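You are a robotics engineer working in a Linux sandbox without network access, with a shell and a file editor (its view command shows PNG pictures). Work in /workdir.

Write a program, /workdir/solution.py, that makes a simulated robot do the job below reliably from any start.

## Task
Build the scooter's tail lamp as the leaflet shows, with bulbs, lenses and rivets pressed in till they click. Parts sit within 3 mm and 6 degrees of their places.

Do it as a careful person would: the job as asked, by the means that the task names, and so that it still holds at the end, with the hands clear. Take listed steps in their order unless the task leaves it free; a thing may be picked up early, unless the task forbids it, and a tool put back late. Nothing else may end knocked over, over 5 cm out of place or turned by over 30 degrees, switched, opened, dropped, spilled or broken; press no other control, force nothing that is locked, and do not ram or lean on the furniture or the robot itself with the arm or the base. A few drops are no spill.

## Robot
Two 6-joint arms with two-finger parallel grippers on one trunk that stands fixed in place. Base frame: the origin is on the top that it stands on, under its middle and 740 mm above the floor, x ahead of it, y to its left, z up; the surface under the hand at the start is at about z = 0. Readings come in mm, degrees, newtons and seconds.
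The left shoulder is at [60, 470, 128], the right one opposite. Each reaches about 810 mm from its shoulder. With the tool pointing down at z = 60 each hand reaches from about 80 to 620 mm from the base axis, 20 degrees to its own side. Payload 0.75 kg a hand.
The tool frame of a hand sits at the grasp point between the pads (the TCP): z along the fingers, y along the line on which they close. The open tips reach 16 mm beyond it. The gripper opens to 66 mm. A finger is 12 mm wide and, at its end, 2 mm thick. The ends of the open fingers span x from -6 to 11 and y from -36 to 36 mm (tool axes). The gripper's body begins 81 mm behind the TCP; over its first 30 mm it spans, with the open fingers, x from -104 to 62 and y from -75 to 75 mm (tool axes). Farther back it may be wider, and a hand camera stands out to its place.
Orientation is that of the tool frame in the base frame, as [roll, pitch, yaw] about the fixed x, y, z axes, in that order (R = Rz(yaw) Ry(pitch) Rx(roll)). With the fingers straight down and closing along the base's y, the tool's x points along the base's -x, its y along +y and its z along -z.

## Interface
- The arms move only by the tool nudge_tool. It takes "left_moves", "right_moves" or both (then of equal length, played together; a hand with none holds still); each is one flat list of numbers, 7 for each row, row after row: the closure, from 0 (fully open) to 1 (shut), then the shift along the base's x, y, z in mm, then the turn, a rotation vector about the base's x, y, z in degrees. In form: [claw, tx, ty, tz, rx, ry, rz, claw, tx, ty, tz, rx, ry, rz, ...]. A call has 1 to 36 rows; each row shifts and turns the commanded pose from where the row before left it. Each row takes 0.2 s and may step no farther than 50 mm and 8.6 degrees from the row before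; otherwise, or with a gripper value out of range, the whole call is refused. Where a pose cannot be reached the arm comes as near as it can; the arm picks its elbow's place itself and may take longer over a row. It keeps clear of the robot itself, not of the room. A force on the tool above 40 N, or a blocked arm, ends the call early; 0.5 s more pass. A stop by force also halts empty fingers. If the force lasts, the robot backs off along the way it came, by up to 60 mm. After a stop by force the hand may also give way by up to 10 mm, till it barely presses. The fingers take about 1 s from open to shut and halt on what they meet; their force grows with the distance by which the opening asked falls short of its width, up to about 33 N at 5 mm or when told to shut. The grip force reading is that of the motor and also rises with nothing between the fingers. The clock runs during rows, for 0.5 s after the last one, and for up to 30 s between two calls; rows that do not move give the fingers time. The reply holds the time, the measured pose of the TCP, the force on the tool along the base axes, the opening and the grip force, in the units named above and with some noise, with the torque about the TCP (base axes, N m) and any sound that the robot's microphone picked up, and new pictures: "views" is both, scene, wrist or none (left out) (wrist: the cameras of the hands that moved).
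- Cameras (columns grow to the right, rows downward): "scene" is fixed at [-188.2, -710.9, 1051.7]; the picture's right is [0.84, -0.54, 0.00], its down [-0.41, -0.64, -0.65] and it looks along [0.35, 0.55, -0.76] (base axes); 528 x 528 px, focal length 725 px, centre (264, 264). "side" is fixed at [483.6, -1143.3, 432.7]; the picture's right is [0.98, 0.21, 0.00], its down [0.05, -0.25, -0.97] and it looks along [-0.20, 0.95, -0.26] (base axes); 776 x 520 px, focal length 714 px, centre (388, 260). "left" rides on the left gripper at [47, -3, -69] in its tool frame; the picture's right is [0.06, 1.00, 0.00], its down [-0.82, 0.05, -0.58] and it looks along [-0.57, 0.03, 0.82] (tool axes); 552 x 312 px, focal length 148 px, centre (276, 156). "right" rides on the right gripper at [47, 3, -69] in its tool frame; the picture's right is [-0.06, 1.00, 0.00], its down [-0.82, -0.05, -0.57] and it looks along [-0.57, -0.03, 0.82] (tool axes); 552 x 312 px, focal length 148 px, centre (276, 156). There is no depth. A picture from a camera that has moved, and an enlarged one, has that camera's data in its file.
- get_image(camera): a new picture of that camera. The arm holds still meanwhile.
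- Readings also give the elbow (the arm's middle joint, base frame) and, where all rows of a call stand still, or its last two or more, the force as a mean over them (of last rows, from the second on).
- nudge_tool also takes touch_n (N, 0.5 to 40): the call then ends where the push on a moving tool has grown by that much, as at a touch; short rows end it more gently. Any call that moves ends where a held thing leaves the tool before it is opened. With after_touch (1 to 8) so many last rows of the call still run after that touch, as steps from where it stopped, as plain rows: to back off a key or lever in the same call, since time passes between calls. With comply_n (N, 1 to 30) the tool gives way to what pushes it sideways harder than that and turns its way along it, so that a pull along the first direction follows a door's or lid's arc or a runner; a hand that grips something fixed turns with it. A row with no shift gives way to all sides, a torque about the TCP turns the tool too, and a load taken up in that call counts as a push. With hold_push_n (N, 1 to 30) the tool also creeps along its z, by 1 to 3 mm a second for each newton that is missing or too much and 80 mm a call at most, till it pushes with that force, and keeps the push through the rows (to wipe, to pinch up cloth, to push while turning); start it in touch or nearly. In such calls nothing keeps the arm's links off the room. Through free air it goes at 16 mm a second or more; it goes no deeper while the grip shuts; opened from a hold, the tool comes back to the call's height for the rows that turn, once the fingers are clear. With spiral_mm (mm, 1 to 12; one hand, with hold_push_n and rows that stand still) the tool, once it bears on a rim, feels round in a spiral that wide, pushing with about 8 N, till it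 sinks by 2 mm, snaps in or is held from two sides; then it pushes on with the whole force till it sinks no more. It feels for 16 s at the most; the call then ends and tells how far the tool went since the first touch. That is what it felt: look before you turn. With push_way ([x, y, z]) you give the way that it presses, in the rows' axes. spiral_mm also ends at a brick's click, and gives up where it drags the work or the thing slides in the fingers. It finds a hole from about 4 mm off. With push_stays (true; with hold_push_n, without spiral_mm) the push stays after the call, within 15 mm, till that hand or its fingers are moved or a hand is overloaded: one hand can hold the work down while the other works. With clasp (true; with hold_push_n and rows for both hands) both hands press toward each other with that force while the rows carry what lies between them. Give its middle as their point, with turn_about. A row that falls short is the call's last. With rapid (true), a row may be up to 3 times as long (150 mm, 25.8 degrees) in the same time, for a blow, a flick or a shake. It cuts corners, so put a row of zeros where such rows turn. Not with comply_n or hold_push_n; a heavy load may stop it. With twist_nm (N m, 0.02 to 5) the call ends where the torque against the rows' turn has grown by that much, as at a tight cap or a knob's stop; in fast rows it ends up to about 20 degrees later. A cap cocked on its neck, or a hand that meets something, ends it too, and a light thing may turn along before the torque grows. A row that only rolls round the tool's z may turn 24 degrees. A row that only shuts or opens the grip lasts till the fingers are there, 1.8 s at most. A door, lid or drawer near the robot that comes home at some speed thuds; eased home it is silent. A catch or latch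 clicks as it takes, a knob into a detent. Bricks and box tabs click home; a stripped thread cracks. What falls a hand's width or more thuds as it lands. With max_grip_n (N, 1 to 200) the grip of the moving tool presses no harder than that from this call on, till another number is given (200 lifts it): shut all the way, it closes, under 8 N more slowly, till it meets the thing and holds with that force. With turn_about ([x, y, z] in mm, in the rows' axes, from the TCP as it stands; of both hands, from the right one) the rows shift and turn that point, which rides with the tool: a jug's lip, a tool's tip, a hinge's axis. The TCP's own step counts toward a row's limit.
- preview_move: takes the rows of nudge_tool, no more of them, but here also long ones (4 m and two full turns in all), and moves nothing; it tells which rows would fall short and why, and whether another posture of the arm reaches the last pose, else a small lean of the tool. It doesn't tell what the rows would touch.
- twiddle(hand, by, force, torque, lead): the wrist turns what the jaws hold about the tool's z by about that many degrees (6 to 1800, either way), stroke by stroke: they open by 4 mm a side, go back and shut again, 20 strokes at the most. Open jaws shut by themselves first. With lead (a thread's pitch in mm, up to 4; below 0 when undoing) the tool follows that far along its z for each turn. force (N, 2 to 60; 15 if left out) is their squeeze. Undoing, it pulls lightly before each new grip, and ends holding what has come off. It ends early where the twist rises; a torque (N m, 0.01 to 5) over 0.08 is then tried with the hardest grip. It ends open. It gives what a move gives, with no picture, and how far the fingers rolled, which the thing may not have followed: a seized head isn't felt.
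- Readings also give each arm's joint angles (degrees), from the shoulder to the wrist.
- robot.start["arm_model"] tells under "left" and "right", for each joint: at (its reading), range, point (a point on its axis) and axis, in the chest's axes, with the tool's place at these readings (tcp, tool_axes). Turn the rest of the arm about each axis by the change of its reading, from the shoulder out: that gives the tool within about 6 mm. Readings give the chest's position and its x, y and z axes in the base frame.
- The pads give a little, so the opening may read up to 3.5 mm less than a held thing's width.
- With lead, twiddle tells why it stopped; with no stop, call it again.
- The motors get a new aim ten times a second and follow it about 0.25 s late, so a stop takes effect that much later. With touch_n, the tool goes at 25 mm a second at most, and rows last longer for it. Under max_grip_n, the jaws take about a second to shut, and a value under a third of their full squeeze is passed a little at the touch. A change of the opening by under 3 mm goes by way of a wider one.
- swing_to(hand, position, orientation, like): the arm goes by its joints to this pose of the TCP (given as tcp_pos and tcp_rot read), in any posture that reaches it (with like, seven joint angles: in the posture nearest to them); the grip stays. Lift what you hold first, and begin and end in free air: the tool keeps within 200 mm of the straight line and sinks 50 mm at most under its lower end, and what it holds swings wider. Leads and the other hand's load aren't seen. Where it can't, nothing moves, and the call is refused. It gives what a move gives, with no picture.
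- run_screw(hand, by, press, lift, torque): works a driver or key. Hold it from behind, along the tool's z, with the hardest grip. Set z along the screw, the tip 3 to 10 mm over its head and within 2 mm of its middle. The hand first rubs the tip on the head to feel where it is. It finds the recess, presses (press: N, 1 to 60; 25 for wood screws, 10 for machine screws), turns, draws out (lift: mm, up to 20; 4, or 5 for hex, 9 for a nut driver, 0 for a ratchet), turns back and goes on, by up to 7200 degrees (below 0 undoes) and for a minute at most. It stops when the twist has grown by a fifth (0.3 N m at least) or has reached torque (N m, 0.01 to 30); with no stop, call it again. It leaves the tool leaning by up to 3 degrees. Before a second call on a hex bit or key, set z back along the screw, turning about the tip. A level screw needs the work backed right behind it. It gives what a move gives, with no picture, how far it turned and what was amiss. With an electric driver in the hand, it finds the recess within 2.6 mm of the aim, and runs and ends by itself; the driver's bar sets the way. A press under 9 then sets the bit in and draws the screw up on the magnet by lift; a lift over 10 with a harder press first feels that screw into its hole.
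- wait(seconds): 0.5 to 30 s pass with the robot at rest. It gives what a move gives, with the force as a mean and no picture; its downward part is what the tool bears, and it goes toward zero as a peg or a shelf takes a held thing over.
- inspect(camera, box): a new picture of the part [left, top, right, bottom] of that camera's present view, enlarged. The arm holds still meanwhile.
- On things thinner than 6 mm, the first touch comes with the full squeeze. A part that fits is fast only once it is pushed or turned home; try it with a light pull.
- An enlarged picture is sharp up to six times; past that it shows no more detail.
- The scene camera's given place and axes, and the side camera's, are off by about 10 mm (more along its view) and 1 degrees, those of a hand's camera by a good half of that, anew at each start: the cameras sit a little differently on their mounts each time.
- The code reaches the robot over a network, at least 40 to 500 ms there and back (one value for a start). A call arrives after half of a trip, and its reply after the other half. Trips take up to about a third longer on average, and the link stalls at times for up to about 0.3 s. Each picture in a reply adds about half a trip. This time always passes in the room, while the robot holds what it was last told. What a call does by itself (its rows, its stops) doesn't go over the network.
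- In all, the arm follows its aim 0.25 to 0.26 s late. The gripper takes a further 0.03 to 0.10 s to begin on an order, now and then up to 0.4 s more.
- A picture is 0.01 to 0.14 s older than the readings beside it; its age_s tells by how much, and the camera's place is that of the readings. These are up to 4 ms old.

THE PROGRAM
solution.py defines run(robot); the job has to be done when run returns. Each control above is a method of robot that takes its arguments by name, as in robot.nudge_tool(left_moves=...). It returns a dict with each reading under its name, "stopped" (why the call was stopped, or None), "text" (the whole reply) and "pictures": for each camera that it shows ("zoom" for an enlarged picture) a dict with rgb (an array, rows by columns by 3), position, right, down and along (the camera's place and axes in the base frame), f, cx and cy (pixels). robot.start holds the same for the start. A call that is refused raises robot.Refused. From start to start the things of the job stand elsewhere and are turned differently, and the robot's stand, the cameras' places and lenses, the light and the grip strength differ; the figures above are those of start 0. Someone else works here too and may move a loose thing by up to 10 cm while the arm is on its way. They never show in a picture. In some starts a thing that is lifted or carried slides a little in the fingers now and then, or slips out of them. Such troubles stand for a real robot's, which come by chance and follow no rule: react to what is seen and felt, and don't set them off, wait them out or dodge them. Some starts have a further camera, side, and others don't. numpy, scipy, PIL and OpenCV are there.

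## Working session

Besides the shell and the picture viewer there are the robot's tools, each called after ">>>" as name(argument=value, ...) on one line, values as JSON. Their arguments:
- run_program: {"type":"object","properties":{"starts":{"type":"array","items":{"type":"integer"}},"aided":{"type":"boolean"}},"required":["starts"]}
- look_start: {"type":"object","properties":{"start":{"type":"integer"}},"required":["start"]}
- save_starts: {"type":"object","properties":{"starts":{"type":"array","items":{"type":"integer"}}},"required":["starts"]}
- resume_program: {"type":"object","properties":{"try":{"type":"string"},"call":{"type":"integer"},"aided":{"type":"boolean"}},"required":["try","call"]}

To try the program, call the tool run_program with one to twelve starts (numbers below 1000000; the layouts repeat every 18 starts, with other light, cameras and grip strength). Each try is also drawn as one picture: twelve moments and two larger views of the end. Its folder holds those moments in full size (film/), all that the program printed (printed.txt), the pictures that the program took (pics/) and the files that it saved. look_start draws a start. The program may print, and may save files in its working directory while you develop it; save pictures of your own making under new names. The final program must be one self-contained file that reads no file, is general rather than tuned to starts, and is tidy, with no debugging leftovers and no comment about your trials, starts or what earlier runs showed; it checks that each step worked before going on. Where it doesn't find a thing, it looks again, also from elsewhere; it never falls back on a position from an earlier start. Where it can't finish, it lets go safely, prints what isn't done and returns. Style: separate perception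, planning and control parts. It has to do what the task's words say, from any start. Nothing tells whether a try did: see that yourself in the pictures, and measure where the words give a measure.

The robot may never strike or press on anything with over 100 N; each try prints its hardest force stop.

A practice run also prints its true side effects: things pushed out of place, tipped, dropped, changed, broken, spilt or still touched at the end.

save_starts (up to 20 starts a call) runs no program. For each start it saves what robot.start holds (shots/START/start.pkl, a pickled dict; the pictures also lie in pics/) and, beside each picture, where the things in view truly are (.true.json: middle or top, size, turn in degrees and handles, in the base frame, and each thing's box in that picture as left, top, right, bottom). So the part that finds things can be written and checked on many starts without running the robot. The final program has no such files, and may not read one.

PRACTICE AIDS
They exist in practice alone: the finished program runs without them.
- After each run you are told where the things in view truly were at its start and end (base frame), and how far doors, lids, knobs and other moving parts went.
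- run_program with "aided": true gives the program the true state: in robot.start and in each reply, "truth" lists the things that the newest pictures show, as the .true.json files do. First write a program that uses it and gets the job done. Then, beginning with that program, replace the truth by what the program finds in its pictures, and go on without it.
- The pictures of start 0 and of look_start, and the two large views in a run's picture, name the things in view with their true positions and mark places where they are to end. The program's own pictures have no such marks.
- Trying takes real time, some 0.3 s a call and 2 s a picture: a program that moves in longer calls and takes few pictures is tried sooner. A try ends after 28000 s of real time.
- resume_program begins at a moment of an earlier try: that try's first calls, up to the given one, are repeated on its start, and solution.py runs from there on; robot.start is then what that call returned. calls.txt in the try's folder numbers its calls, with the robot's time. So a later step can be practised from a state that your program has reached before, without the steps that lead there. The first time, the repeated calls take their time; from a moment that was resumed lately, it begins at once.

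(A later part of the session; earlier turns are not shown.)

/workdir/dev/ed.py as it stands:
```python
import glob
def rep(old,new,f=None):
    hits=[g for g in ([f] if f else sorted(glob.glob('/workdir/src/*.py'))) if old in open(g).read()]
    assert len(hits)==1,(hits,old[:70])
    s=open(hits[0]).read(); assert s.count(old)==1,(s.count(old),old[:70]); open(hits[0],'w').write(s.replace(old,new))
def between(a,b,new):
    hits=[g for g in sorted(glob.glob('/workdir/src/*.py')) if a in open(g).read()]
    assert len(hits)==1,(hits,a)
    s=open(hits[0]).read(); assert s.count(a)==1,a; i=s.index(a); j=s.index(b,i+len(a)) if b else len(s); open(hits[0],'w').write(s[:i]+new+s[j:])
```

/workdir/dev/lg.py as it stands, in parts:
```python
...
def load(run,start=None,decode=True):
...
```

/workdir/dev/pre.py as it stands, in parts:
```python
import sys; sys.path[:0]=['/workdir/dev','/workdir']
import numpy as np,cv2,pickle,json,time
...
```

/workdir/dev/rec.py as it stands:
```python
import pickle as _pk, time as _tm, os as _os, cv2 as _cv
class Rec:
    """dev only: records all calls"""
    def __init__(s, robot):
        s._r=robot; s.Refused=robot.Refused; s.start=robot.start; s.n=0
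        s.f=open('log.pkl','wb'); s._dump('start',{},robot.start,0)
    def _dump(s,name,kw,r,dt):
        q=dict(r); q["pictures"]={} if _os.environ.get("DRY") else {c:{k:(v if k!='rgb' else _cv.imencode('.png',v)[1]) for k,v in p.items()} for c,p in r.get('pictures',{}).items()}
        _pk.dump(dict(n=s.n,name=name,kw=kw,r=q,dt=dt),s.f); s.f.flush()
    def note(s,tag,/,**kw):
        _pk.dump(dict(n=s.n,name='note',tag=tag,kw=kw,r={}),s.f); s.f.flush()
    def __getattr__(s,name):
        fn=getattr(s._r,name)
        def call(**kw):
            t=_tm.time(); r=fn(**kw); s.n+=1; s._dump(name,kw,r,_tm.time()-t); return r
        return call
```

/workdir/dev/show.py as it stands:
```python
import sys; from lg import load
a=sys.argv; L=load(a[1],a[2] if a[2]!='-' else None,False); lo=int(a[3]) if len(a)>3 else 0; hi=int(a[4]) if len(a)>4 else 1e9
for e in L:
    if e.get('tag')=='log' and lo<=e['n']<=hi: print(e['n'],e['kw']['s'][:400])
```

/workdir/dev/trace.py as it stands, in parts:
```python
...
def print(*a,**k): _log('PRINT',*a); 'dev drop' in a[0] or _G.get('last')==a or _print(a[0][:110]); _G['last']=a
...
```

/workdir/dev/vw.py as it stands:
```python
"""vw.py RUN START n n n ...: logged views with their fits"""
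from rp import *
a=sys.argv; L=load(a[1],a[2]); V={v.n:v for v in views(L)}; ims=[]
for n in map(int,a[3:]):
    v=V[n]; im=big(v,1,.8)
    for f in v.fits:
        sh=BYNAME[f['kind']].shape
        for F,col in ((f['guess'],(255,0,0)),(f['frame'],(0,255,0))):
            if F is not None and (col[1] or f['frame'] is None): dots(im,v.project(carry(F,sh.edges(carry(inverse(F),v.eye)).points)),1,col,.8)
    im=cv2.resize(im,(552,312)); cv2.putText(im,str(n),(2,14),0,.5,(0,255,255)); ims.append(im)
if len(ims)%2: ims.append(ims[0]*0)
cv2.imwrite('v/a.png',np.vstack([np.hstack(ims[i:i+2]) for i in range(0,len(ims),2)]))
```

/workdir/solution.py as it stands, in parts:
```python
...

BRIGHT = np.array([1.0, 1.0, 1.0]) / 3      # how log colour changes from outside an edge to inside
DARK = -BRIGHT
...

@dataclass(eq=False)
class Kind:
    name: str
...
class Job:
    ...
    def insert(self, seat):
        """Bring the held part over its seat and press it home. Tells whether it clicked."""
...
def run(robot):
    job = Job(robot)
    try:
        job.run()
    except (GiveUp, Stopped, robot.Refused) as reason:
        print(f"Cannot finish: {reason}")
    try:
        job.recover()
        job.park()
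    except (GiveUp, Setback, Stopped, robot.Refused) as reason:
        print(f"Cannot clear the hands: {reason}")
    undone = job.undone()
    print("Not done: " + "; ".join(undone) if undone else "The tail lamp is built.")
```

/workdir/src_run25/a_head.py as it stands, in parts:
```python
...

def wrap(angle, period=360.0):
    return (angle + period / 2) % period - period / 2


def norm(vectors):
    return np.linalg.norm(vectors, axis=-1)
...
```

View /workdir/runs/028_start118/film.png

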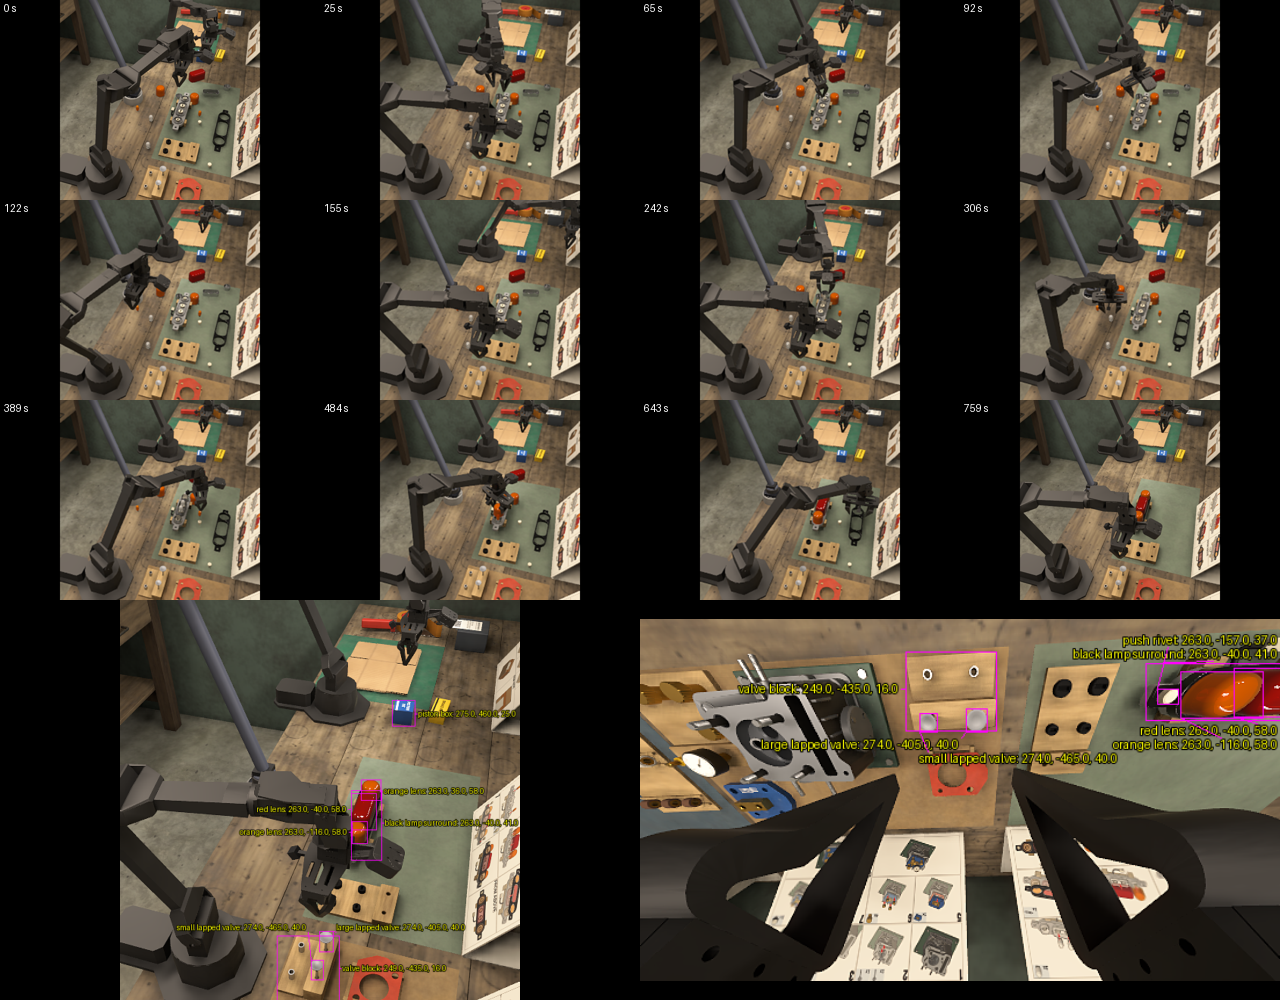

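```bash
cd /workdir && ./py dev/show.py 028 118 | grep -i "bulb\|lens\|inhand" | sed -n 1,60p | cut -c1-130 | grep -v find; echo; ./py dev/show.py 028 120 | grep -i "== red\|pressed\|inhand"| cut -c1-130; for s in 114 115 116 117 119 121; do ./py dev/show.py 028 $s | grep "NOTSITS\|onhousing\|PUTDOWN\|cpu"; done
```

```text
80 inhand -0.3 0.0 0.5 0.2 0.1 -0.0 sup 0.76/0.76/0.76#1
96 inhand -0.6 0.1 0.2 -0.4 0.1 0.2 sup 0.92/0.92/0.92#1
111 inhand 0.2 0.1 0.3 -0.1 0.1 0.1 sup 0.91/0.91/0.91#1
119 == clear bulb
129 inhand -0.1 0.3 -0.1 0.2 0.7 -0.0 sup 0.84/0.93/0.93#13
134 pressed clear bulb err 0.7 -0.0 -0.1 u -20 right snaps 1 pops 0
137 sits clear bulb sup 1.00/1.00/1.00#1
137 == clear bulb
144 inhand -0.1 0.2 -0.1 -0.2 0.1 -0.2 sup 0.97/0.97/0.93#13
150 pressed clear bulb err 0.7 0.1 -0.2 u 20 right snaps 2 pops 0
153 sits clear bulb sup 0.97/0.97/0.97#1
153 == orange bulb
162 inhand 0.3 0.2 -0.0 0.2 -1.5 0.6 sup 0.96/0.96/0.89#13
167 pressed orange bulb err -0.3 -0.4 0.1 u 76 right snaps 3 pops 0
170 sits orange bulb sup 1.00/1.00/1.00#1
170 == orange bulb
179 inhand 0.5 0.3 -1.1 -0.0 -0.6 -0.3 sup 0.93/0.93/0.89#13
184 pressed orange bulb err 0.1 -0.1 0.9 u -76 right snaps 4 pops 0
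187 sits orange bulb sup 1.00/1.00/1.00#1
187 == orange lens
194 inhand -0.2 0.2 0.3 -0.4 -0.2 0.1 sup 0.93/0.93/0.93#1
201 pressed orange lens err 0.3 -0.0 0.2 u -76 right snaps 4 pops 0
203 inhand 0.3 -0.0 -0.3 -0.4 -3.0 0.1 sup 0.75/0.75/0.75#1
210 pressed orange lens err 0.6 -0.4 -0.1 u 76 right snaps 5 pops 0
213 sits orange lens sup 0.71/0.71/0.71#1
213 == orange lens
221 inhand -0.5 0.3 0.3 0.5 1.2 -0.2 sup 0.80/0.80/0.80#1
228 pressed orange lens err -1.1 -0.3 -0.6 u -76 left snaps 6 pops 0
231 sits orange lens sup 0.88/0.88/0.88#1
231 == red lens
238 inhand -0.2 0.0 -1.0 0.1 0.3 0.0 sup 0.79/0.79/0.79#1
243 pressed red lens err -0.6 0.2 0.9 u 0 left snaps 7 pops 0
246 sits red lens sup 0.83/0.83/0.83#1
264 inhand 0.6 0.3 -0.4 -0.1 0.1 -0.0 sup 0.86/0.86/0.86#1
279 inhand 0.0 0.4 -0.1 -0.1 0.2 -0.0 sup 0.91/0.91/0.91#1
295 inhand 0.4 0.1 -0.4 0.1 0.1 -0.0 sup 0.93/0.93/0.93#1
305 sits red lens sup 0.80/0.80/0.80#1
305 sits orange lens sup 0.78/0.78/0.78#1
305 sits orange lens sup 0.84/0.84/0.84#1

81 inhand -0.1 -0.3 -0.4 0.1 0.2 -0.1 sup 0.73/0.73/0.73#1
86 pressed long reflector err 0.1 -0.8 0.2 u 0 right snaps 0 pops 0
97 inhand 0.6 -0.1 0.0 -0.6 -2.2 -0.0 sup 0.91/0.91/0.91#1
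102 pressed round reflector err 0.3 -0.7 0.7 u 76 left snaps 0 pops 0
113 inhand -1.4 -0.3 0.5 0.2 -0.4 -0.1 sup 0.92/0.92/0.92#1
118 pressed round reflector err -0.9 -0.9 0.8 u -76 right snaps 0 pops 0
128 inhand 0.4 -0.4 -0.6 -0.1 -0.0 -0.5 sup 0.97/0.97/0.92#13
133 pressed clear bulb err -0.4 -0.4 0.2 u -20 right snaps 1 pops 0
143 inhand 0.2 -0.5 -0.5 -0.3 -0.4 0.1 sup 0.94/0.94/0.89#13
148 pressed clear bulb err -0.5 -0.1 -0.1 u 20 right snaps 2 pops 0
161 inhand -0.0 0.1 -0.5 1.8 0.7 -0.1 sup 1.00/1.00/0.92#13
167 pressed orange bulb err 0.1 -0.4 0.9 u 76 left snaps 3 pops 0
178 inhand -0.3 -0.3 -0.5 0.5 0.2 0.0 sup 1.00/1.00/0.93#13
183 pressed orange bulb err -0.4 -0.8 0.9 u -76 right snaps 4 pops 0
197 inhand 0.2 0.2 -0.3 -0.0 0.1 0.1 sup 0.89/0.89/0.89#1
205 pressed orange lens err 0.5 -0.3 0.0 u 76 left snaps 4 pops 0
207 inhand -0.0 -0.1 0.1 -0.0 -3.0 0.2 sup 0.83/0.83/0.83#1
214 pressed orange lens err -0.3 0.0 0.1 u -76 left snaps 5 pops 0
224 inhand -0.2 -0.1 -0.2 -0.7 0.1 0.0 sup 0.96/0.96/0.96#1
230 pressed orange lens err -0.4 -0.4 0.1 u 76 left snaps 6 pops 0
233 == red lens
240 inhand 0.0 0.0 -0.9 0.0 0.1 0.3 sup 0.81/0.81/0.81#1
246 pressed red lens err -0.3 -0.0 1.1 u 0 left snaps 7 pops 0
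257 inhand 1.2 -0.2 5.1 -0.2 0.1 -0.4 sup 0.87/0.87/0.87#1
262 pressed surround err -0.4 -0.1 0.7 u 0 right snaps 7 pops 0
272 inhand -0.3 -0.3 0.5 -0.2 0.1 0.0 sup 0.88/0.88/0.88#1
278 pressed rivet err -0.4 0.6 0.0 u 117 right snaps 8 pops 0
291 inhand -0.0 -0.4 -0.1 0.4 0.5 -0.1 sup 0.92/0.92/0.92#1
296 pressed rivet err 0.3 -1.2 0.9 u -117 right snaps 9 pops 0
300 cpu 81
308 cpu 83
292 cpu 77
239 NOTSITS red lens sup 0.00/0.00/0.00#1
239 NOTSITS red lens sup 0.00/0.00/0.00#1
239 NOTSITS red lens sup 0.02/0.02/0.02#1
239 onhousing red lens []
312 cpu 93
319 cpu 83
308 cpu 82
```

```bash
cd /workdir && ./py dev/vw.py 028 118 187 221 && cp v/a.png v/b.png && ./py dev/vw.py 028 120 151 233 && python3 -c "
import cv2,numpy as np
cv2.imwrite('/workdir/v/c.png',np.vstack([cv2.imread('/workdir/v/b.png'),cv2.imread('/workdir/v/a.png')]))"
```

```text
(no output)
```

View /workdir/v/c.png

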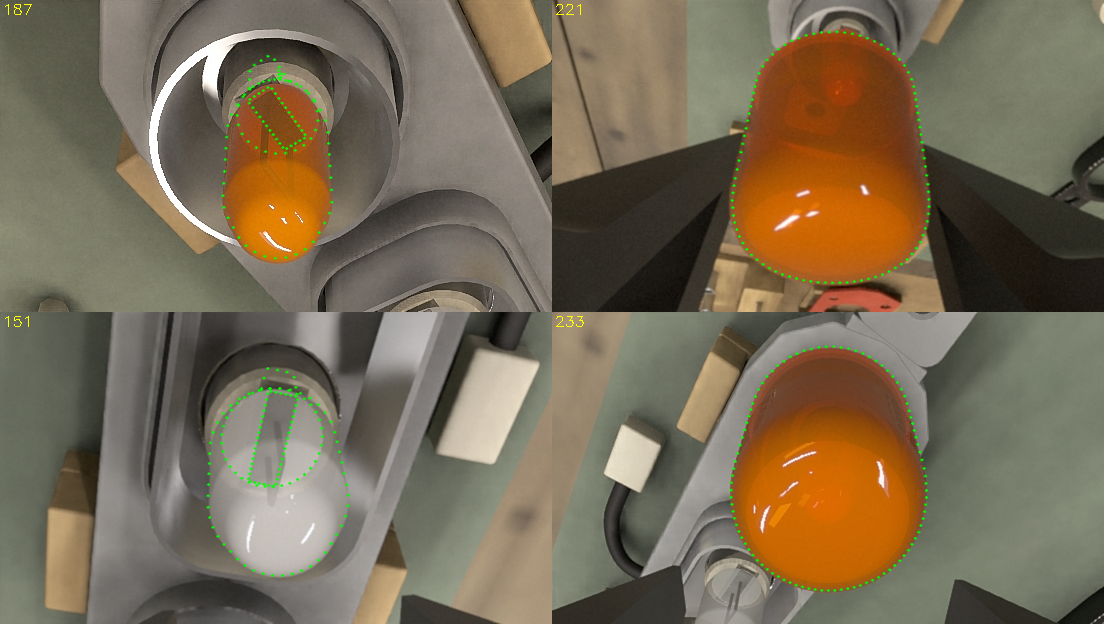

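```bash
cd /workdir && cp -r src src_run28 && cat > /tmp/e1.py <<'EOF'
import sys; sys.path.insert(0,'/workdir/dev')
from ed import *
rep("""BRIGHT = np.array([1.0, 1.0, 1.0]) / 3 ""","""# ---- the forms of the parts, the housing and the hand -----------------------

BRIGHT = np.array([1.0, 1.0, 1.0]) / 3 """)
rep("""@dataclass(eq=False)
class Part:""","""# ---- finding parts ----------------------------------------------------------

@dataclass(eq=False)
class Part:""")
rep("""    except (GiveUp, Stopped, robot.Refused) as reason:
        print(f"Cannot finish: {reason}")
""","""    except Exception as reason:     # whatever has ended the job, the hands are still to be cleared
        print(f"Cannot finish: {reason}")
""")
EOF
python3 /tmp/e1.py && ./build final && cat > /tmp/unused.py <<'EOF'
import ast,re,collections
s=open('/workdir/solution.py').read(); t=ast.parse(s)
loads=collections.Counter(); defs=[]
for n in ast.walk(t):
    if isinstance(n,ast.Name):
        if isinstance(n.ctx,ast.Load): loads[n.id]+=1
        else: defs.append((n.id,n.lineno))
    elif isinstance(n,ast.Attribute):
        if isinstance(n.ctx,ast.Load): loads[n.attr]+=1
        else: defs.append((n.attr,n.lineno))
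    elif isinstance(n,(ast.FunctionDef,ast.ClassDef)): defs.append((n.name,n.lineno))
    elif isinstance(n,ast.alias): defs.append((n.asname or n.name,0))
print('never read:',sorted({d for d in defs if not loads[d[0]] and not d[0].startswith('_')}))
for f in ast.walk(t):
    if isinstance(f,ast.FunctionDef):
        used={n.id for n in ast.walk(f) if isinstance(n,ast.Name) and isinstance(n.ctx,ast.Load)}
        st={n.id for n in ast.walk(f) if isinstance(n,ast.Name) and isinstance(n.ctx,ast.Store)}|{a.arg for a in f.args.args}
        u=[x for x in st-used if x not in('_','self')]
        if u: print(f.name,f.lineno,u)
import builtins
known={d for d,_ in defs}|set(dir(builtins))|{a.arg for n in ast.walk(t) if isinstance(n,ast.arguments) for a in n.args+[x for x in (n.vararg,n.kwarg) if x]}|{n.name for n in ast.walk(t) if isinstance(n,ast.ExceptHandler)}
print('undefined:',{n.id for n in ast.walk(t) if isinstance(n,ast.Name) and n.id not in known})
print(max(map(len,s.splitlines())),len(s.splitlines()))
EOF
python3 /tmp/unused.py; grep -n -i "truth\|open(\|pickle\|debug\|trial\|todo\|earlier\|sleep" solution.py; grep -n "print(" solution.py
```

```text
never read: [('wrap', 80)]
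inner_edges 321 ['eye']
edges 439 ['eye']
undefined: set()
120 2137
1758:                print(f"Setback: {trouble}")
2130:        print(f"Cannot finish: {reason}")
2135:        print(f"Cannot clear the hands: {reason}")
2137:    print("Not done: " + "; ".join(undone) if undone else "The tail lamp is built.")
```

```bash
cd /workdir && cat > /tmp/e1.py <<'EOF'
import sys; sys.path.insert(0,'/workdir/dev')
from ed import *
rep("""def wrap(angle, period=360.0):
    return (angle + period / 2) % period - period / 2


""","")
EOF
python3 /tmp/e1.py; grep -n "wrap(" dev/rec.py dev/trace.py dev/rp.py dev/drop3.py; ./build
```

```text
(no output)
```

>>> run_program(starts=[122,123,124,125,126,127,128,129])

```text
start 122: the program ran to its end; ended at 707 s after 354 calls; force stops 0; side effects: none; picture: runs/029_start122/film.png
truly, at the start (base frame, mm): long reflector middle [346.0, -22.0, 10.0], turned -90.0 degrees; round reflector middle [416.0, 250.0, 10.0], turned 66.0 degrees; round reflector middle [177.0, -33.0, 10.0], turned -80.0 degrees; black lamp surround middle [494.0, 27.0, 7.0], turned -94.0 degrees; clear stop bulb middle [368.0, 102.0, 21.0], turned 112.0 degrees; clear stop bulb middle [411.0, -272.0, 21.0], turned -179.0 degrees; orange indicator bulb middle [389.0, -128.0, 19.0], turned -101.0 degrees; orange indicator bulb middle [147.0, -120.0, 19.0], turned 83.0 degrees; red lens middle [330.0, 207.0, 24.0], turned 115.0 degrees; orange lens middle [213.0, 112.0, 24.0], turned -114.0 degrees; orange lens middle [243.0, 296.0, 24.0], turned -8.0 degrees; push rivet middle [172.0, -334.0, 12.0], turned -135.0 degrees; push rivet middle [432.0, -145.0, 12.0], turned -63.0 degrees; bulb board middle [304.0, -255.0,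 10.0], turned -90.0 degrees; large lapped valve middle [274.0, -405.0, 40.0], turned -90.0 degrees; tail lamp leaflet middle [645.0, 22.0, 133.0], turned -90.0 degrees
truly, at the end (base frame, mm): long reflector middle [263.0, -39.0, 44.0], turned -90.0 degrees; round reflector middle [263.0, 37.0, 44.0], turned 37.0 degrees; round reflector middle [263.0, -116.0, 44.0], turned -34.0 degrees; black lamp surround middle [263.0, -40.0, 41.0], turned -90.0 degrees; clear stop bulb middle [263.0, -60.0, 57.0], turned 90.0 degrees; clear stop bulb middle [263.0, -20.0, 57.0], turned -91.0 degrees; orange indicator bulb middle [263.0, 36.0, 55.0], turned -91.0 degrees; orange indicator bulb middle [263.0, -116.0, 55.0], turned 90.0 degrees; red lens middle [263.0, -40.0, 58.0], turned 90.0 degrees; orange lens middle [263.0, 36.0, 58.0], turned -114.0 degrees; orange lens middle [263.0, -116.0, 58.0], turned -66.0 degrees; push rivet middle [263.0, -157.0, 37.0], turned 90.0 degrees; push rivet middle [263.0, 77.0, 37.0], turned -17.0 degrees; large lapped valve middle [274.0, -405.0, 40.0], turned -90.0 degrees; small lapped valve middle [274.0, -465.0, 40.0], turned -90.0 degrees; piston box middle [275.0, 460.0, 25.0], turned -86.0 degrees
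truly, parts that move: brown carton right top flap turns from 90 (shut) to 0 (open) degrees: -0 at the start, -0 to -0 on the way, -0 at the end
PUSH red lens 0
PUSH orange lens -76
PUSH orange lens 76
The tail lamp is built.
snaps 12 pops 3

start 123: the program ran to its end; ended at 785 s after 318 calls; force stops 0; side effects: none; picture: runs/029_start123/film.png
truly, at the start (base frame, mm): long reflector middle [150.0, -29.0, 10.0], turned -36.0 degrees; round reflector middle [160.0, 105.0, 10.0], turned 145.0 degrees; round reflector middle [302.0, 166.0, 10.0], turned 19.0 degrees; black lamp surround middle [443.0, -66.0, 7.0], turned 98.0 degrees; clear stop bulb middle [288.0, -170.0, 21.0], turned -161.0 degrees; clear stop bulb middle [65.0, -334.0, 21.0], turned 144.0 degrees; orange indicator bulb middle [358.0, -161.0, 19.0], turned -118.0 degrees; orange indicator bulb middle [191.0, -215.0, 19.0], turned -111.0 degrees; red lens middle [334.0, 64.0, 24.0], turned -100.0 degrees; orange lens middle [467.0, 130.0, 24.0], turned 9.0 degrees; orange lens middle [580.0, 174.0, 24.0], turned 107.0 degrees; push rivet middle [470.0, -342.0, 12.0], turned 73.0 degrees; push rivet middle [144.0, -130.0, 12.0], turned -180.0 degrees; bulb board middle [303.0, -255.0, 10.0], turned -90.0 degrees; large lapped valve middle [274.0, -405.0, 40.0], turned -90.0 degrees; tail lamp leaflet middle [638.0, -101.0, 133.0], turned -92.0 degrees
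truly, at the end (base frame, mm): long reflector middle [263.0, -40.0, 44.0], turned -90.0 degrees; round reflector middle [263.0, -116.0, 44.0], turned 131.0 degrees; round reflector middle [263.0, 36.0, 44.0], turned 4.0 degrees; black lamp surround middle [263.0, -40.0, 41.0], turned 90.0 degrees; clear stop bulb middle [263.0, -20.0, 57.0], turned -90.0 degrees; clear stop bulb middle [263.0, -60.0, 57.0], turned 90.0 degrees; orange indicator bulb middle [263.0, 36.0, 55.0], turned -93.0 degrees; orange indicator bulb middle [263.0, -116.0, 55.0], turned -90.0 degrees; red lens middle [263.0, -40.0, 58.0], turned -90.0 degrees; orange lens middle [263.0, 36.0, 58.0], turned -5.0 degrees; orange lens middle [263.0, -116.0, 58.0], turned 48.0 degrees; push rivet middle [263.0, -157.0, 37.0], turned 163.0 degrees; push rivet middle [263.0, 77.0, 37.0], turned 168.0 degrees; large lapped valve middle [274.0, -405.0, 40.0], turned -90.0 degrees; small lapped valve middle [274.0, -465.0, 40.0], turned -90.0 degrees; piston box middle [275.0, 460.0, 25.0], turned -86.0 degrees
PUSH rivet 117
The tail lamp is built.
snaps 9 pops 0

start 124: the program ran to its end; ended at 718 s after 293 calls; force stops 0; side effects: none; picture: runs/029_start124/film.png
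truly, at the start (base frame, mm): long reflector middle [340.0, -71.0, 10.0], turned -4.0 degrees; round reflector middle [326.0, 260.0, 10.0], turned -18.0 degrees; round reflector middle [129.0, -11.0, 10.0], turned 139.0 degrees; black lamp surround middle [461.0, -195.0, 7.0], turned 96.0 degrees; clear stop bulb middle [142.0, -81.0, 21.0], turned 60.0 degrees; clear stop bulb middle [172.0, -142.0, 21.0], turned -49.0 degrees; orange indicator bulb middle [104.0, -182.0, 19.0], turned 95.0 degrees; orange indicator bulb middle [129.0, -290.0, 19.0], turned 84.0 degrees; red lens middle [426.0, 197.0, 24.0], turned 10.0 degrees; orange lens middle [183.0, 242.0, 24.0], turned 155.0 degrees; orange lens middle [411.0, 109.0, 24.0], turned 91.0 degrees; push rivet middle [188.0, -228.0, 12.0], turned 81.0 degrees; push rivet middle [229.0, -150.0, 12.0], turned 42.0 degrees; bulb board middle [304.0, -255.0, 10.0], turned -90.0 degrees; large lapped valve middle [274.0, -405.0, 40.0], turned -90.0 degrees; red rubber seal middle [380.0, -433.0, 14.0], turned -90.0 degrees
truly, at the end (base frame, mm): long reflector middle [263.0, -40.0, 44.0], turned 89.0 degrees; round reflector middle [263.0, 36.0, 44.0], turned -32.0 degrees; round reflector middle [264.0, -116.0, 44.0], turned -160.0 degrees; black lamp surround middle [263.0, -39.0, 41.0], turned 90.0 degrees; clear stop bulb middle [263.0, -60.0, 57.0], turned 90.0 degrees; clear stop bulb middle [263.0, -20.0, 57.0], turned -90.0 degrees; orange indicator bulb middle [263.0, 36.0, 55.0], turned 91.0 degrees; orange indicator bulb middle [263.0, -116.0, 55.0], turned 90.0 degrees; red lens middle [263.0, -40.0, 58.0], turned -90.0 degrees; orange lens middle [263.0, 36.0, 58.0], turned -175.0 degrees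; orange lens middle [263.0, -116.0, 58.0], turned 62.0 degrees; push rivet middle [263.0, 77.0, 37.0], turned 111.0 degrees; push rivet middle [263.0, -157.0, 37.0], turned 117.0 degrees; large lapped valve middle [274.0, -405.0, 40.0], turned -90.0 degrees; small lapped valve middle [274.0, -465.0, 40.0], turned -90.0 degrees; piston box middle [275.0, 460.0, 25.0], turned -86.0 degrees
truly, parts that move: brown carton right top flap turns from 90 (shut) to 0 (open) degrees: -0 at the start, -0 to -0 on the way, -0 at the end
The tail lamp is built.
snaps 9 pops 0

start 125: the program ran to its end; ended at 702 s after 305 calls; force stops 0; side effects: none; picture: runs/029_start125/film.png
truly, at the start (base frame, mm): long reflector middle [305.0, 158.0, 10.0], turned -170.0 degrees; round reflector middle [328.0, -51.0, 10.0], turned 54.0 degrees; round reflector middle [147.0, 161.0, 10.0], turned 62.0 degrees; black lamp surround middle [463.0, 1.0, 7.0], turned -95.0 degrees; clear stop bulb middle [179.0, -81.0, 21.0], turned -40.0 degrees; clear stop bulb middle [205.0, -169.0, 21.0], turned -114.0 degrees; orange indicator bulb middle [336.0, -170.0, 19.0], turned 7.0 degrees; orange indicator bulb middle [462.0, -252.0, 19.0], turned -130.0 degrees; red lens middle [352.0, 53.0, 24.0], turned -150.0 degrees; orange lens middle [478.0, 221.0, 24.0], turned -45.0 degrees; orange lens middle [284.0, 251.0, 24.0], turned 82.0 degrees; push rivet middle [390.0, -31.0, 12.0], turned 101.0 degrees; push rivet middle [217.0, -234.0, 12.0], turned -18.0 degrees; bulb board middle [304.0, -255.0, 10.0], turned -90.0 degrees; large lapped valve middle [274.0, -405.0, 40.0], turned -90.0 degrees; tail lamp leaflet middle [630.0, -49.0, 133.0], turned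 -86.0 degrees
truly, at the end (base frame, mm): long reflector middle [263.0, -40.0, 44.0], turned 90.0 degrees; round reflector middle [263.0, -117.0, 44.0], turned 114.0 degrees; round reflector middle [263.0, 36.0, 44.0], turned 77.0 degrees; black lamp surround middle [263.0, -39.0, 41.0], turned -90.0 degrees; clear stop bulb middle [263.0, -20.0, 57.0], turned -90.0 degrees; clear stop bulb middle [263.0, -60.0, 57.0], turned -90.0 degrees; orange indicator bulb middle [263.0, 36.0, 55.0], turned 88.0 degrees; orange indicator bulb middle [263.0, -116.0, 55.0], turned -90.0 degrees; red lens middle [263.0, -40.0, 58.0], turned -90.0 degrees; orange lens middle [263.0, 36.0, 58.0], turned -74.0 degrees; orange lens middle [263.0, -116.0, 58.0], turned 7.0 degrees; push rivet middle [263.0, 77.0, 37.0], turned 72.0 degrees; push rivet middle [263.0, -157.0, 37.0], turned 42.0 degrees; large lapped valve middle [274.0, -405.0, 40.0], turned -90.0 degrees; small lapped valve middle [274.0, -465.0, 40.0], turned -90.0 degrees; piston box middle [275.0, 460.0, 25.0], turned -86.0 degrees
truly, parts that move: brown carton right wall turns from 90 (shut) to 0 (open) degrees: 2 at the start, 2 to 2 on the way, 2 at the end; brown carton back top flap turns from 90 (shut) to 0 (open) degrees: 0 at the start, 0 to 0 on the way, 0 at the end; brown carton right top flap turns from 90 (shut) to 0 (open) degrees: -0 at the start, -0 to -0 on the way, -0 at the end
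Setback: the orange lens is not where it was
The tail lamp is built.
snaps 9 pops 0

start 126: the program ran to its end; ended at 737 s after 327 calls; force stops 0; side effects: none; picture: runs/029_start126/film.png
truly, at the start (base frame, mm): long reflector middle [185.0, -54.0, 10.0], turned 137.0 degrees; round reflector middle [95.0, 58.0, 10.0], turned 16.0 degrees; round reflector middle [388.0, 143.0, 10.0], turned -45.0 degrees; black lamp surround middle [462.0, -99.0, 7.0], turned -86.0 degrees; clear stop bulb middle [129.0, -155.0, 21.0], turned -7.0 degrees; clear stop bulb middle [332.0, -98.0, 21.0], turned 94.0 degrees; orange indicator bulb middle [236.0, 104.0, 19.0], turned -123.0 degrees; orange indicator bulb middle [146.0, -280.0, 19.0], turned -5.0 degrees; red lens middle [266.0, 278.0, 24.0], turned -140.0 degrees; orange lens middle [324.0, 57.0, 24.0], turned 53.0 degrees; orange lens middle [434.0, 224.0, 24.0], turned -140.0 degrees; push rivet middle [389.0, -112.0, 12.0], turned -4.0 degrees; push rivet middle [450.0, -298.0, 12.0], turned -175.0 degrees; bulb board middle [303.0, -255.0, 10.0], turned -90.0 degrees; large lapped valve middle [274.0, -405.0, 40.0], turned -90.0 degrees; red rubber seal middle [380.0, -433.0, 14.0], turned -90.0 degrees
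truly, at the end (base frame, mm): long reflector middle [263.0, -40.0, 44.0], turned 90.0 degrees; round reflector middle [263.0, -116.0, 44.0], turned 45.0 degrees; round reflector middle [263.0, 37.0, 44.0], turned -60.0 degrees; black lamp surround middle [263.0, -40.0, 41.0], turned -90.0 degrees; clear stop bulb middle [263.0, -60.0, 57.0], turned -90.0 degrees; clear stop bulb middle [263.0, -20.0, 57.0], turned 90.0 degrees; orange indicator bulb middle [263.0, 36.0, 55.0], turned -90.0 degrees; orange indicator bulb middle [263.0, -116.0, 55.0], turned -90.0 degrees; red lens middle [263.0, -40.0, 58.0], turned 90.0 degrees; orange lens middle [263.0, 36.0, 58.0], turned 52.0 degrees; orange lens middle [263.0, -116.0, 58.0], turned 174.0 degrees; push rivet middle [263.0, -157.0, 37.0], turned 40.0 degrees; push rivet middle [263.0, 77.0, 37.0], turned -116.0 degrees; large lapped valve middle [274.0, -405.0, 40.0], turned -90.0 degrees; small lapped valve middle [274.0, -465.0, 40.0], turned -90.0 degrees; piston box middle [275.0, 460.0, 25.0], turned -86.0 degrees
truly, parts that move: brown carton right top flap turns from 90 (shut) to 0 (open) degrees: -0 at the start, -0 to -0 on the way, -0 at the end
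Setback: the orange lens is not where it was
PUSH red lens 0
PUSH orange lens 76
The tail lamp is built.
snaps 10 pops 1

start 127: the program ran to its end; ended at 742 s after 326 calls; force stops 0; side effects: none; picture: runs/029_start127/film.png
truly, at the start (base frame, mm): long reflector middle [397.0, -145.0, 10.0], turned -105.0 degrees; round reflector middle [131.0, -33.0, 10.0], turned 60.0 degrees; round reflector middle [385.0, 161.0, 10.0], turned -62.0 degrees; black lamp surround middle [493.0, 6.0, 7.0], turned 90.0 degrees; clear stop bulb middle [181.0, 38.0, 21.0], turned -15.0 degrees; clear stop bulb middle [120.0, -148.0, 21.0], turned -143.0 degrees; orange indicator bulb middle [156.0, -300.0, 19.0], turned 131.0 degrees; orange indicator bulb middle [205.0, -128.0, 19.0], turned -138.0 degrees; red lens middle [343.0, 26.0, 24.0], turned -68.0 degrees; orange lens middle [270.0, 240.0, 24.0], turned -57.0 degrees; orange lens middle [136.0, 160.0, 24.0], turned -66.0 degrees; push rivet middle [305.0, -80.0, 12.0], turned 46.0 degrees; push rivet middle [456.0, -287.0, 12.0], turned -27.0 degrees; bulb board middle [304.0, -255.0, 10.0], turned -90.0 degrees; large lapped valve middle [274.0, -405.0, 40.0], turned -90.0 degrees; hollow dowel middle [225.0, -405.0, 18.0], turned -90.0 degrees
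truly, at the end (base frame, mm): long reflector middle [263.0, -40.0, 44.0], turned -90.0 degrees; round reflector middle [263.0, -116.0, 44.0], turned -31.0 degrees; round reflector middle [263.0, 37.0, 44.0], turned -77.0 degrees; black lamp surround middle [263.0, -40.0, 41.0], turned 90.0 degrees; clear stop bulb middle [263.0, -60.0, 57.0], turned -90.0 degrees; clear stop bulb middle [263.0, -20.0, 57.0], turned -90.0 degrees; orange indicator bulb middle [263.0, -116.0, 55.0], turned 91.0 degrees; orange indicator bulb middle [263.0, 36.0, 55.0], turned -88.0 degrees; red lens middle [263.0, -40.0, 58.0], turned -90.0 degrees; orange lens middle [263.0, 36.0, 58.0], turned -42.0 degrees; orange lens middle [263.0, -116.0, 58.0], turned -96.0 degrees; push rivet middle [263.0, -157.0, 37.0], turned -59.0 degrees; push rivet middle [263.0, 77.0, 37.0], turned 33.0 degrees; large lapped valve middle [274.0, -405.0, 40.0], turned -90.0 degrees; small lapped valve middle [274.0, -465.0, 40.0], turned -90.0 degrees; piston box middle [275.0, 460.0, 25.0], turned -86.0 degrees
Setback: the fingers have not closed on the long reflector
PUSH orange lens 76
PUSH red lens 0
PUSH orange lens -76
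The tail lamp is built.
snaps 10 pops 1

start 128: the program ran to its end; ended at 687 s after 306 calls; force stops 0; side effects: none; picture: runs/029_start128/film.png
truly, at the start (base frame, mm): long reflector middle [369.0, -38.0, 10.0], turned 77.0 degrees; round reflector middle [117.0, 26.0, 10.0], turned -58.0 degrees; round reflector middle [86.0, 176.0, 10.0], turned -90.0 degrees; black lamp surround middle [464.0, -64.0, 7.0], turned 91.0 degrees; clear stop bulb middle [445.0, -242.0, 21.0], turned -115.0 degrees; clear stop bulb middle [107.0, -159.0, 21.0], turned 79.0 degrees; orange indicator bulb middle [178.0, -44.0, 19.0], turned -73.0 degrees; orange indicator bulb middle [391.0, -125.0, 19.0], turned 56.0 degrees; red lens middle [432.0, 303.0, 24.0], turned -155.0 degrees; orange lens middle [388.0, 199.0, 24.0], turned -33.0 degrees; orange lens middle [303.0, 182.0, 24.0], turned -160.0 degrees; push rivet middle [309.0, 8.0, 12.0], turned 52.0 degrees; push rivet middle [182.0, -79.0, 12.0], turned 65.0 degrees; bulb board middle [304.0, -255.0, 10.0], turned -90.0 degrees; large lapped valve middle [274.0, -405.0, 40.0], turned -90.0 degrees; tail lamp leaflet middle [614.0, -63.0, 133.0], turned -89.0 degrees
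truly, at the end (base frame, mm): long reflector middle [263.0, -40.0, 44.0], turned 90.0 degrees; round reflector middle [263.0, -115.0, 44.0], turned -14.0 degrees; round reflector middle [263.0, 37.0, 44.0], turned -60.0 degrees; black lamp surround middle [263.0, -39.0, 41.0], turned 90.0 degrees; clear stop bulb middle [263.0, -20.0, 57.0], turned -90.0 degrees; clear stop bulb middle [263.0, -60.0, 57.0], turned 90.0 degrees; orange indicator bulb middle [263.0, 36.0, 55.0], turned -89.0 degrees; orange indicator bulb middle [263.0, -116.0, 55.0], turned 90.0 degrees; red lens middle [263.0, -40.0, 58.0], turned 90.0 degrees; orange lens middle [263.0, 36.0, 58.0], turned -49.0 degrees; orange lens middle [263.0, -116.0, 58.0], turned 156.0 degrees; push rivet middle [263.0, -157.0, 37.0], turned -23.0 degrees; push rivet middle [263.0, 77.0, 37.0], turned 50.0 degrees; large lapped valve middle [274.0, -405.0, 40.0], turned -90.0 degrees; small lapped valve middle [274.0, -465.0, 40.0], turned -90.0 degrees; piston box middle [275.0, 460.0, 25.0], turned -86.0 degrees
truly, parts that move: brown carton right top flap turns from 90 (shut) to 0 (open) degrees: -0 at the start, -0 to -0 on the way, -0 at the end
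Setback: the fingers do not get down beside the surround
Setback: the surround is not where it was
The tail lamp is built.
snaps 9 pops 0

start 129: the program ran to its end; ended at 619 s after 290 calls; force stops 0; side effects: none; picture: runs/029_start129/film.png
truly, at the start (base frame, mm): long reflector middle [137.0, 37.0, 10.0], turned 3.0 degrees; round reflector middle [82.0, 102.0, 10.0], turned 162.0 degrees; round reflector middle [329.0, -100.0, 10.0], turned 33.0 degrees; black lamp surround middle [465.0, -40.0, 7.0], turned -90.0 degrees; clear stop bulb middle [423.0, -272.0, 21.0], turned -53.0 degrees; clear stop bulb middle [119.0, -57.0, 21.0], turned 83.0 degrees; orange indicator bulb middle [290.0, -346.0, 19.0], turned -34.0 degrees; orange indicator bulb middle [115.0, -122.0, 19.0], turned 24.0 degrees; red lens middle [357.0, 166.0, 24.0], turned 159.0 degrees; orange lens middle [143.0, 200.0, 24.0], turned -163.0 degrees; orange lens middle [360.0, 18.0, 24.0], turned -10.0 degrees; push rivet middle [389.0, -178.0, 12.0], turned 139.0 degrees; push rivet middle [366.0, -48.0, 12.0], turned 28.0 degrees; bulb board middle [304.0, -255.0, 10.0], turned -90.0 degrees; large lapped valve middle [274.0, -405.0, 40.0], turned -90.0 degrees; red rubber seal middle [380.0, -433.0, 14.0], turned -90.0 degrees
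truly, at the end (base frame, mm): long reflector middle [263.0, -40.0, 44.0], turned 90.0 degrees; round reflector middle [263.0, -116.0, 44.0], turned 161.0 degrees; round reflector middle [263.0, 37.0, 44.0], turned 108.0 degrees; black lamp surround middle [263.0, -40.0, 41.0], turned -90.0 degrees; clear stop bulb middle [263.0, -60.0, 57.0], turned -90.0 degrees; clear stop bulb middle [263.0, -20.0, 57.0], turned 90.0 degrees; orange indicator bulb middle [263.0, -116.0, 55.0], turned -91.0 degrees; orange indicator bulb middle [263.0, 36.0, 55.0], turned -90.0 degrees; red lens middle [263.0, -40.0, 58.0], turned 90.0 degrees; orange lens middle [263.0, 36.0, 58.0], turned -117.0 degrees; orange lens middle [263.0, -116.0, 58.0], turned -24.0 degrees; push rivet middle [263.0, -157.0, 37.0], turned -176.0 degrees; push rivet middle [263.0, 77.0, 37.0], turned -2.0 degrees; large lapped valve middle [274.0, -405.0, 40.0], turned -90.0 degrees; small lapped valve middle [274.0, -465.0, 40.0], turned -90.0 degrees; piston box middle [275.0, 460.0, 25.0], turned -86.0 degrees
truly, parts that move: brown carton back top flap turns from 90 (shut) to 0 (open) degrees: 0 at the start, 0 to 0 on the way, 0 at the end
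Setback: the orange lens is not where it was
The tail lamp is built.
snaps 9 pops 0
```

```bash
cd /workdir && ./build final && cat dev/lg.py && cat > /tmp/pops.py <<'EOF'
import sys; sys.path.insert(0,'/workdir/dev')
from lg import load
import numpy as np
for s in sys.argv[2:]:
    L=load(sys.argv[1],s,False); print('---',s)
    pops=[e['n'] for e in L if e.get('r') and 'pop' in str(e['r'].get('heard'))]
    for e in L:
        if not any(-5<=e['n']-p<=2 for p in pops): continue
        if e.get('tag')=='log': print(e['n'],'   ',e['kw']['s'][:120])
        elif e.get('r') and e['name']=='nudge_tool':
            side='left' if 'left_moves' in e['kw'] else 'right'; r=e['r']; m=np.reshape(e['kw'][side+'_moves'],(-1,7))
            print(e['n'],side,len(m),'claw %.2f'%m[-1,0],m[:,1:4].sum(0).round(1),r[side+'_tcp_pos'],r[side+'_ft_force'],r[side+'_width'],r.get('heard'))
EOF
./py /tmp/pops.py 029 122 126 127
```

```text
import pickle,cv2,glob,numpy as np
def rundir(run,start=None):
    return sorted(glob.glob(f'/workdir/runs/{int(run):03d}_'+(f'start{start}' if start is not None else '*')))[0]
def load(run,start=None,decode=True):
    out=[]
    with open(rundir(run,start)+'/log.pkl','rb') as h:
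        while True:
            try: e=pickle.load(h)
            except Exception: break
            if decode:
                for p in e['r'].get('pictures',{}).values(): p['rgb']=cv2.imdecode(p['rgb'],1)
            out.append(e)
    return out
--- 122
270 left 7 claw 1.00 [  0.8  -2.4 -20.7] [265.0, -38.4, 85.6] [-2.4, 3.7, -1.9] 54.2 None
271 left 2 claw 1.00 [0. 0. 0.] [266.0, -39.8, 87.4] [0.4, -1.5, 0.4] 54.2 None
272 left 2 claw 1.00 [0. 0. 0.] [265.1, -39.7, 87.2] [0.1, -0.4, -0.5] 54.2 None
273 left 8 claw 1.00 [ 0.1 -0.1 -7.6] [265.4, -40.0, 78.6] [0.7, -2.4, -1.1] 54.2 None
274 left 13 claw 1.00 [  0.7  -0.7 -31.8] [265.7, -40.7, 52.0] [0.8, -0.3, 1.9] 54.2 None
275 left 10 claw 1.00 [-0.4  0.2 59.4] [264.9, -40.7, 104.9] [1.0, -1.7, -1.1] 54.2 pop, pop, pop
276 left 7 claw 1.00 [-0.7  1.  -3.7] [263.8, -38.6, 102.5] [-0.8, 2.0, -1.4] 54.2 None
277     inhand 0.1 -0.0 -0.0 -0.0 0.4 0.0 sup 0.81/0.81/0.81#1
--- 126
260 right 3 claw 1.00 [0. 0. 0.] [461.8, -95.3, 21.0] [1.5, 1.0, 0.6] 54.0 None
260     took right 462 -102 6 lean 10 cost 7.5 w 54.0
261 right 10 claw 1.00 [-0.9 -1.2 58.9] [461.5, -94.8, 79.0] [2.3, 3.1, -0.3] 54.0 None
262 right 18 claw 1.00 [-202.1   59.6   27.2] [259.5, -35.3, 109.9] [-0.6, -0.2, -0.9] 54.0 None
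263     inhand 0.1 0.1 -0.6 -0.0 -0.0 -0.0 sup 0.88/0.88/0.88#1
264 right 7 claw 1.00 [  0.3   0.6 -16.4] [260.4, -35.6, 93.7] [0.9, 0.1, 0.0] 54.0 None
265 right 7 claw 1.00 [ 0.2  0.1 -7.6] [260.5, -36.5, 86.5] [-0.6, -1.9, -1.9] 54.0 pop
266 right 13 claw 1.00 [  0.5   0.7 -31.8] [261.3, -35.3, 55.1] [-0.7, 0.0, -0.6] 54.0 None
267 right 4 claw 1.00 [ -1.9  -3.7 -10.4] [261.2, -35.2, 54.9] [-0.2, -0.2, 8.5] 54.0 None
--- 127
249 left 3 claw 1.00 [0. 0. 0.] [496.2, 54.0, 21.4] [2.8, -3.2, -0.5] 56.0 None
249     took left 497 3 7 lean 20 cost 10.8 w 56.0
250 left 10 claw 1.00 [-0.8  2.2 56.5] [495.7, 54.4, 78.2] [-0.1, -0.2, -0.1] 56.0 None
251 left 19 claw 1.00 [-230.4  -44.2   24.6] [263.2, 9.7, 107.9] [0.7, -1.7, -0.5] 56.0 None
252     inhand 0.3 0.2 -0.8 0.3 0.3 -0.2 sup 0.73/0.73/0.73#1
253 left 7 claw 1.00 [  0.1  -0.8 -17. ] [266.3, 10.7, 90.5] [1.3, -1.2, 0.0] 56.0 None
254 left 7 claw 1.00 [ 0.1 -0.2 -7.5] [266.3, 11.0, 83.8] [0.3, 0.9, -0.5] 56.0 pop
255 left 13 claw 1.00 [  0.6  -0.6 -31.8] [266.9, 10.4, 53.7] [-0.1, 0.4, -0.5] 56.0 None
256 left 4 claw 1.00 [ -2.5   4.7 -11.6] [267.3, 10.2, 53.5] [1.0, -0.3, 7.5] 56.0 None
```

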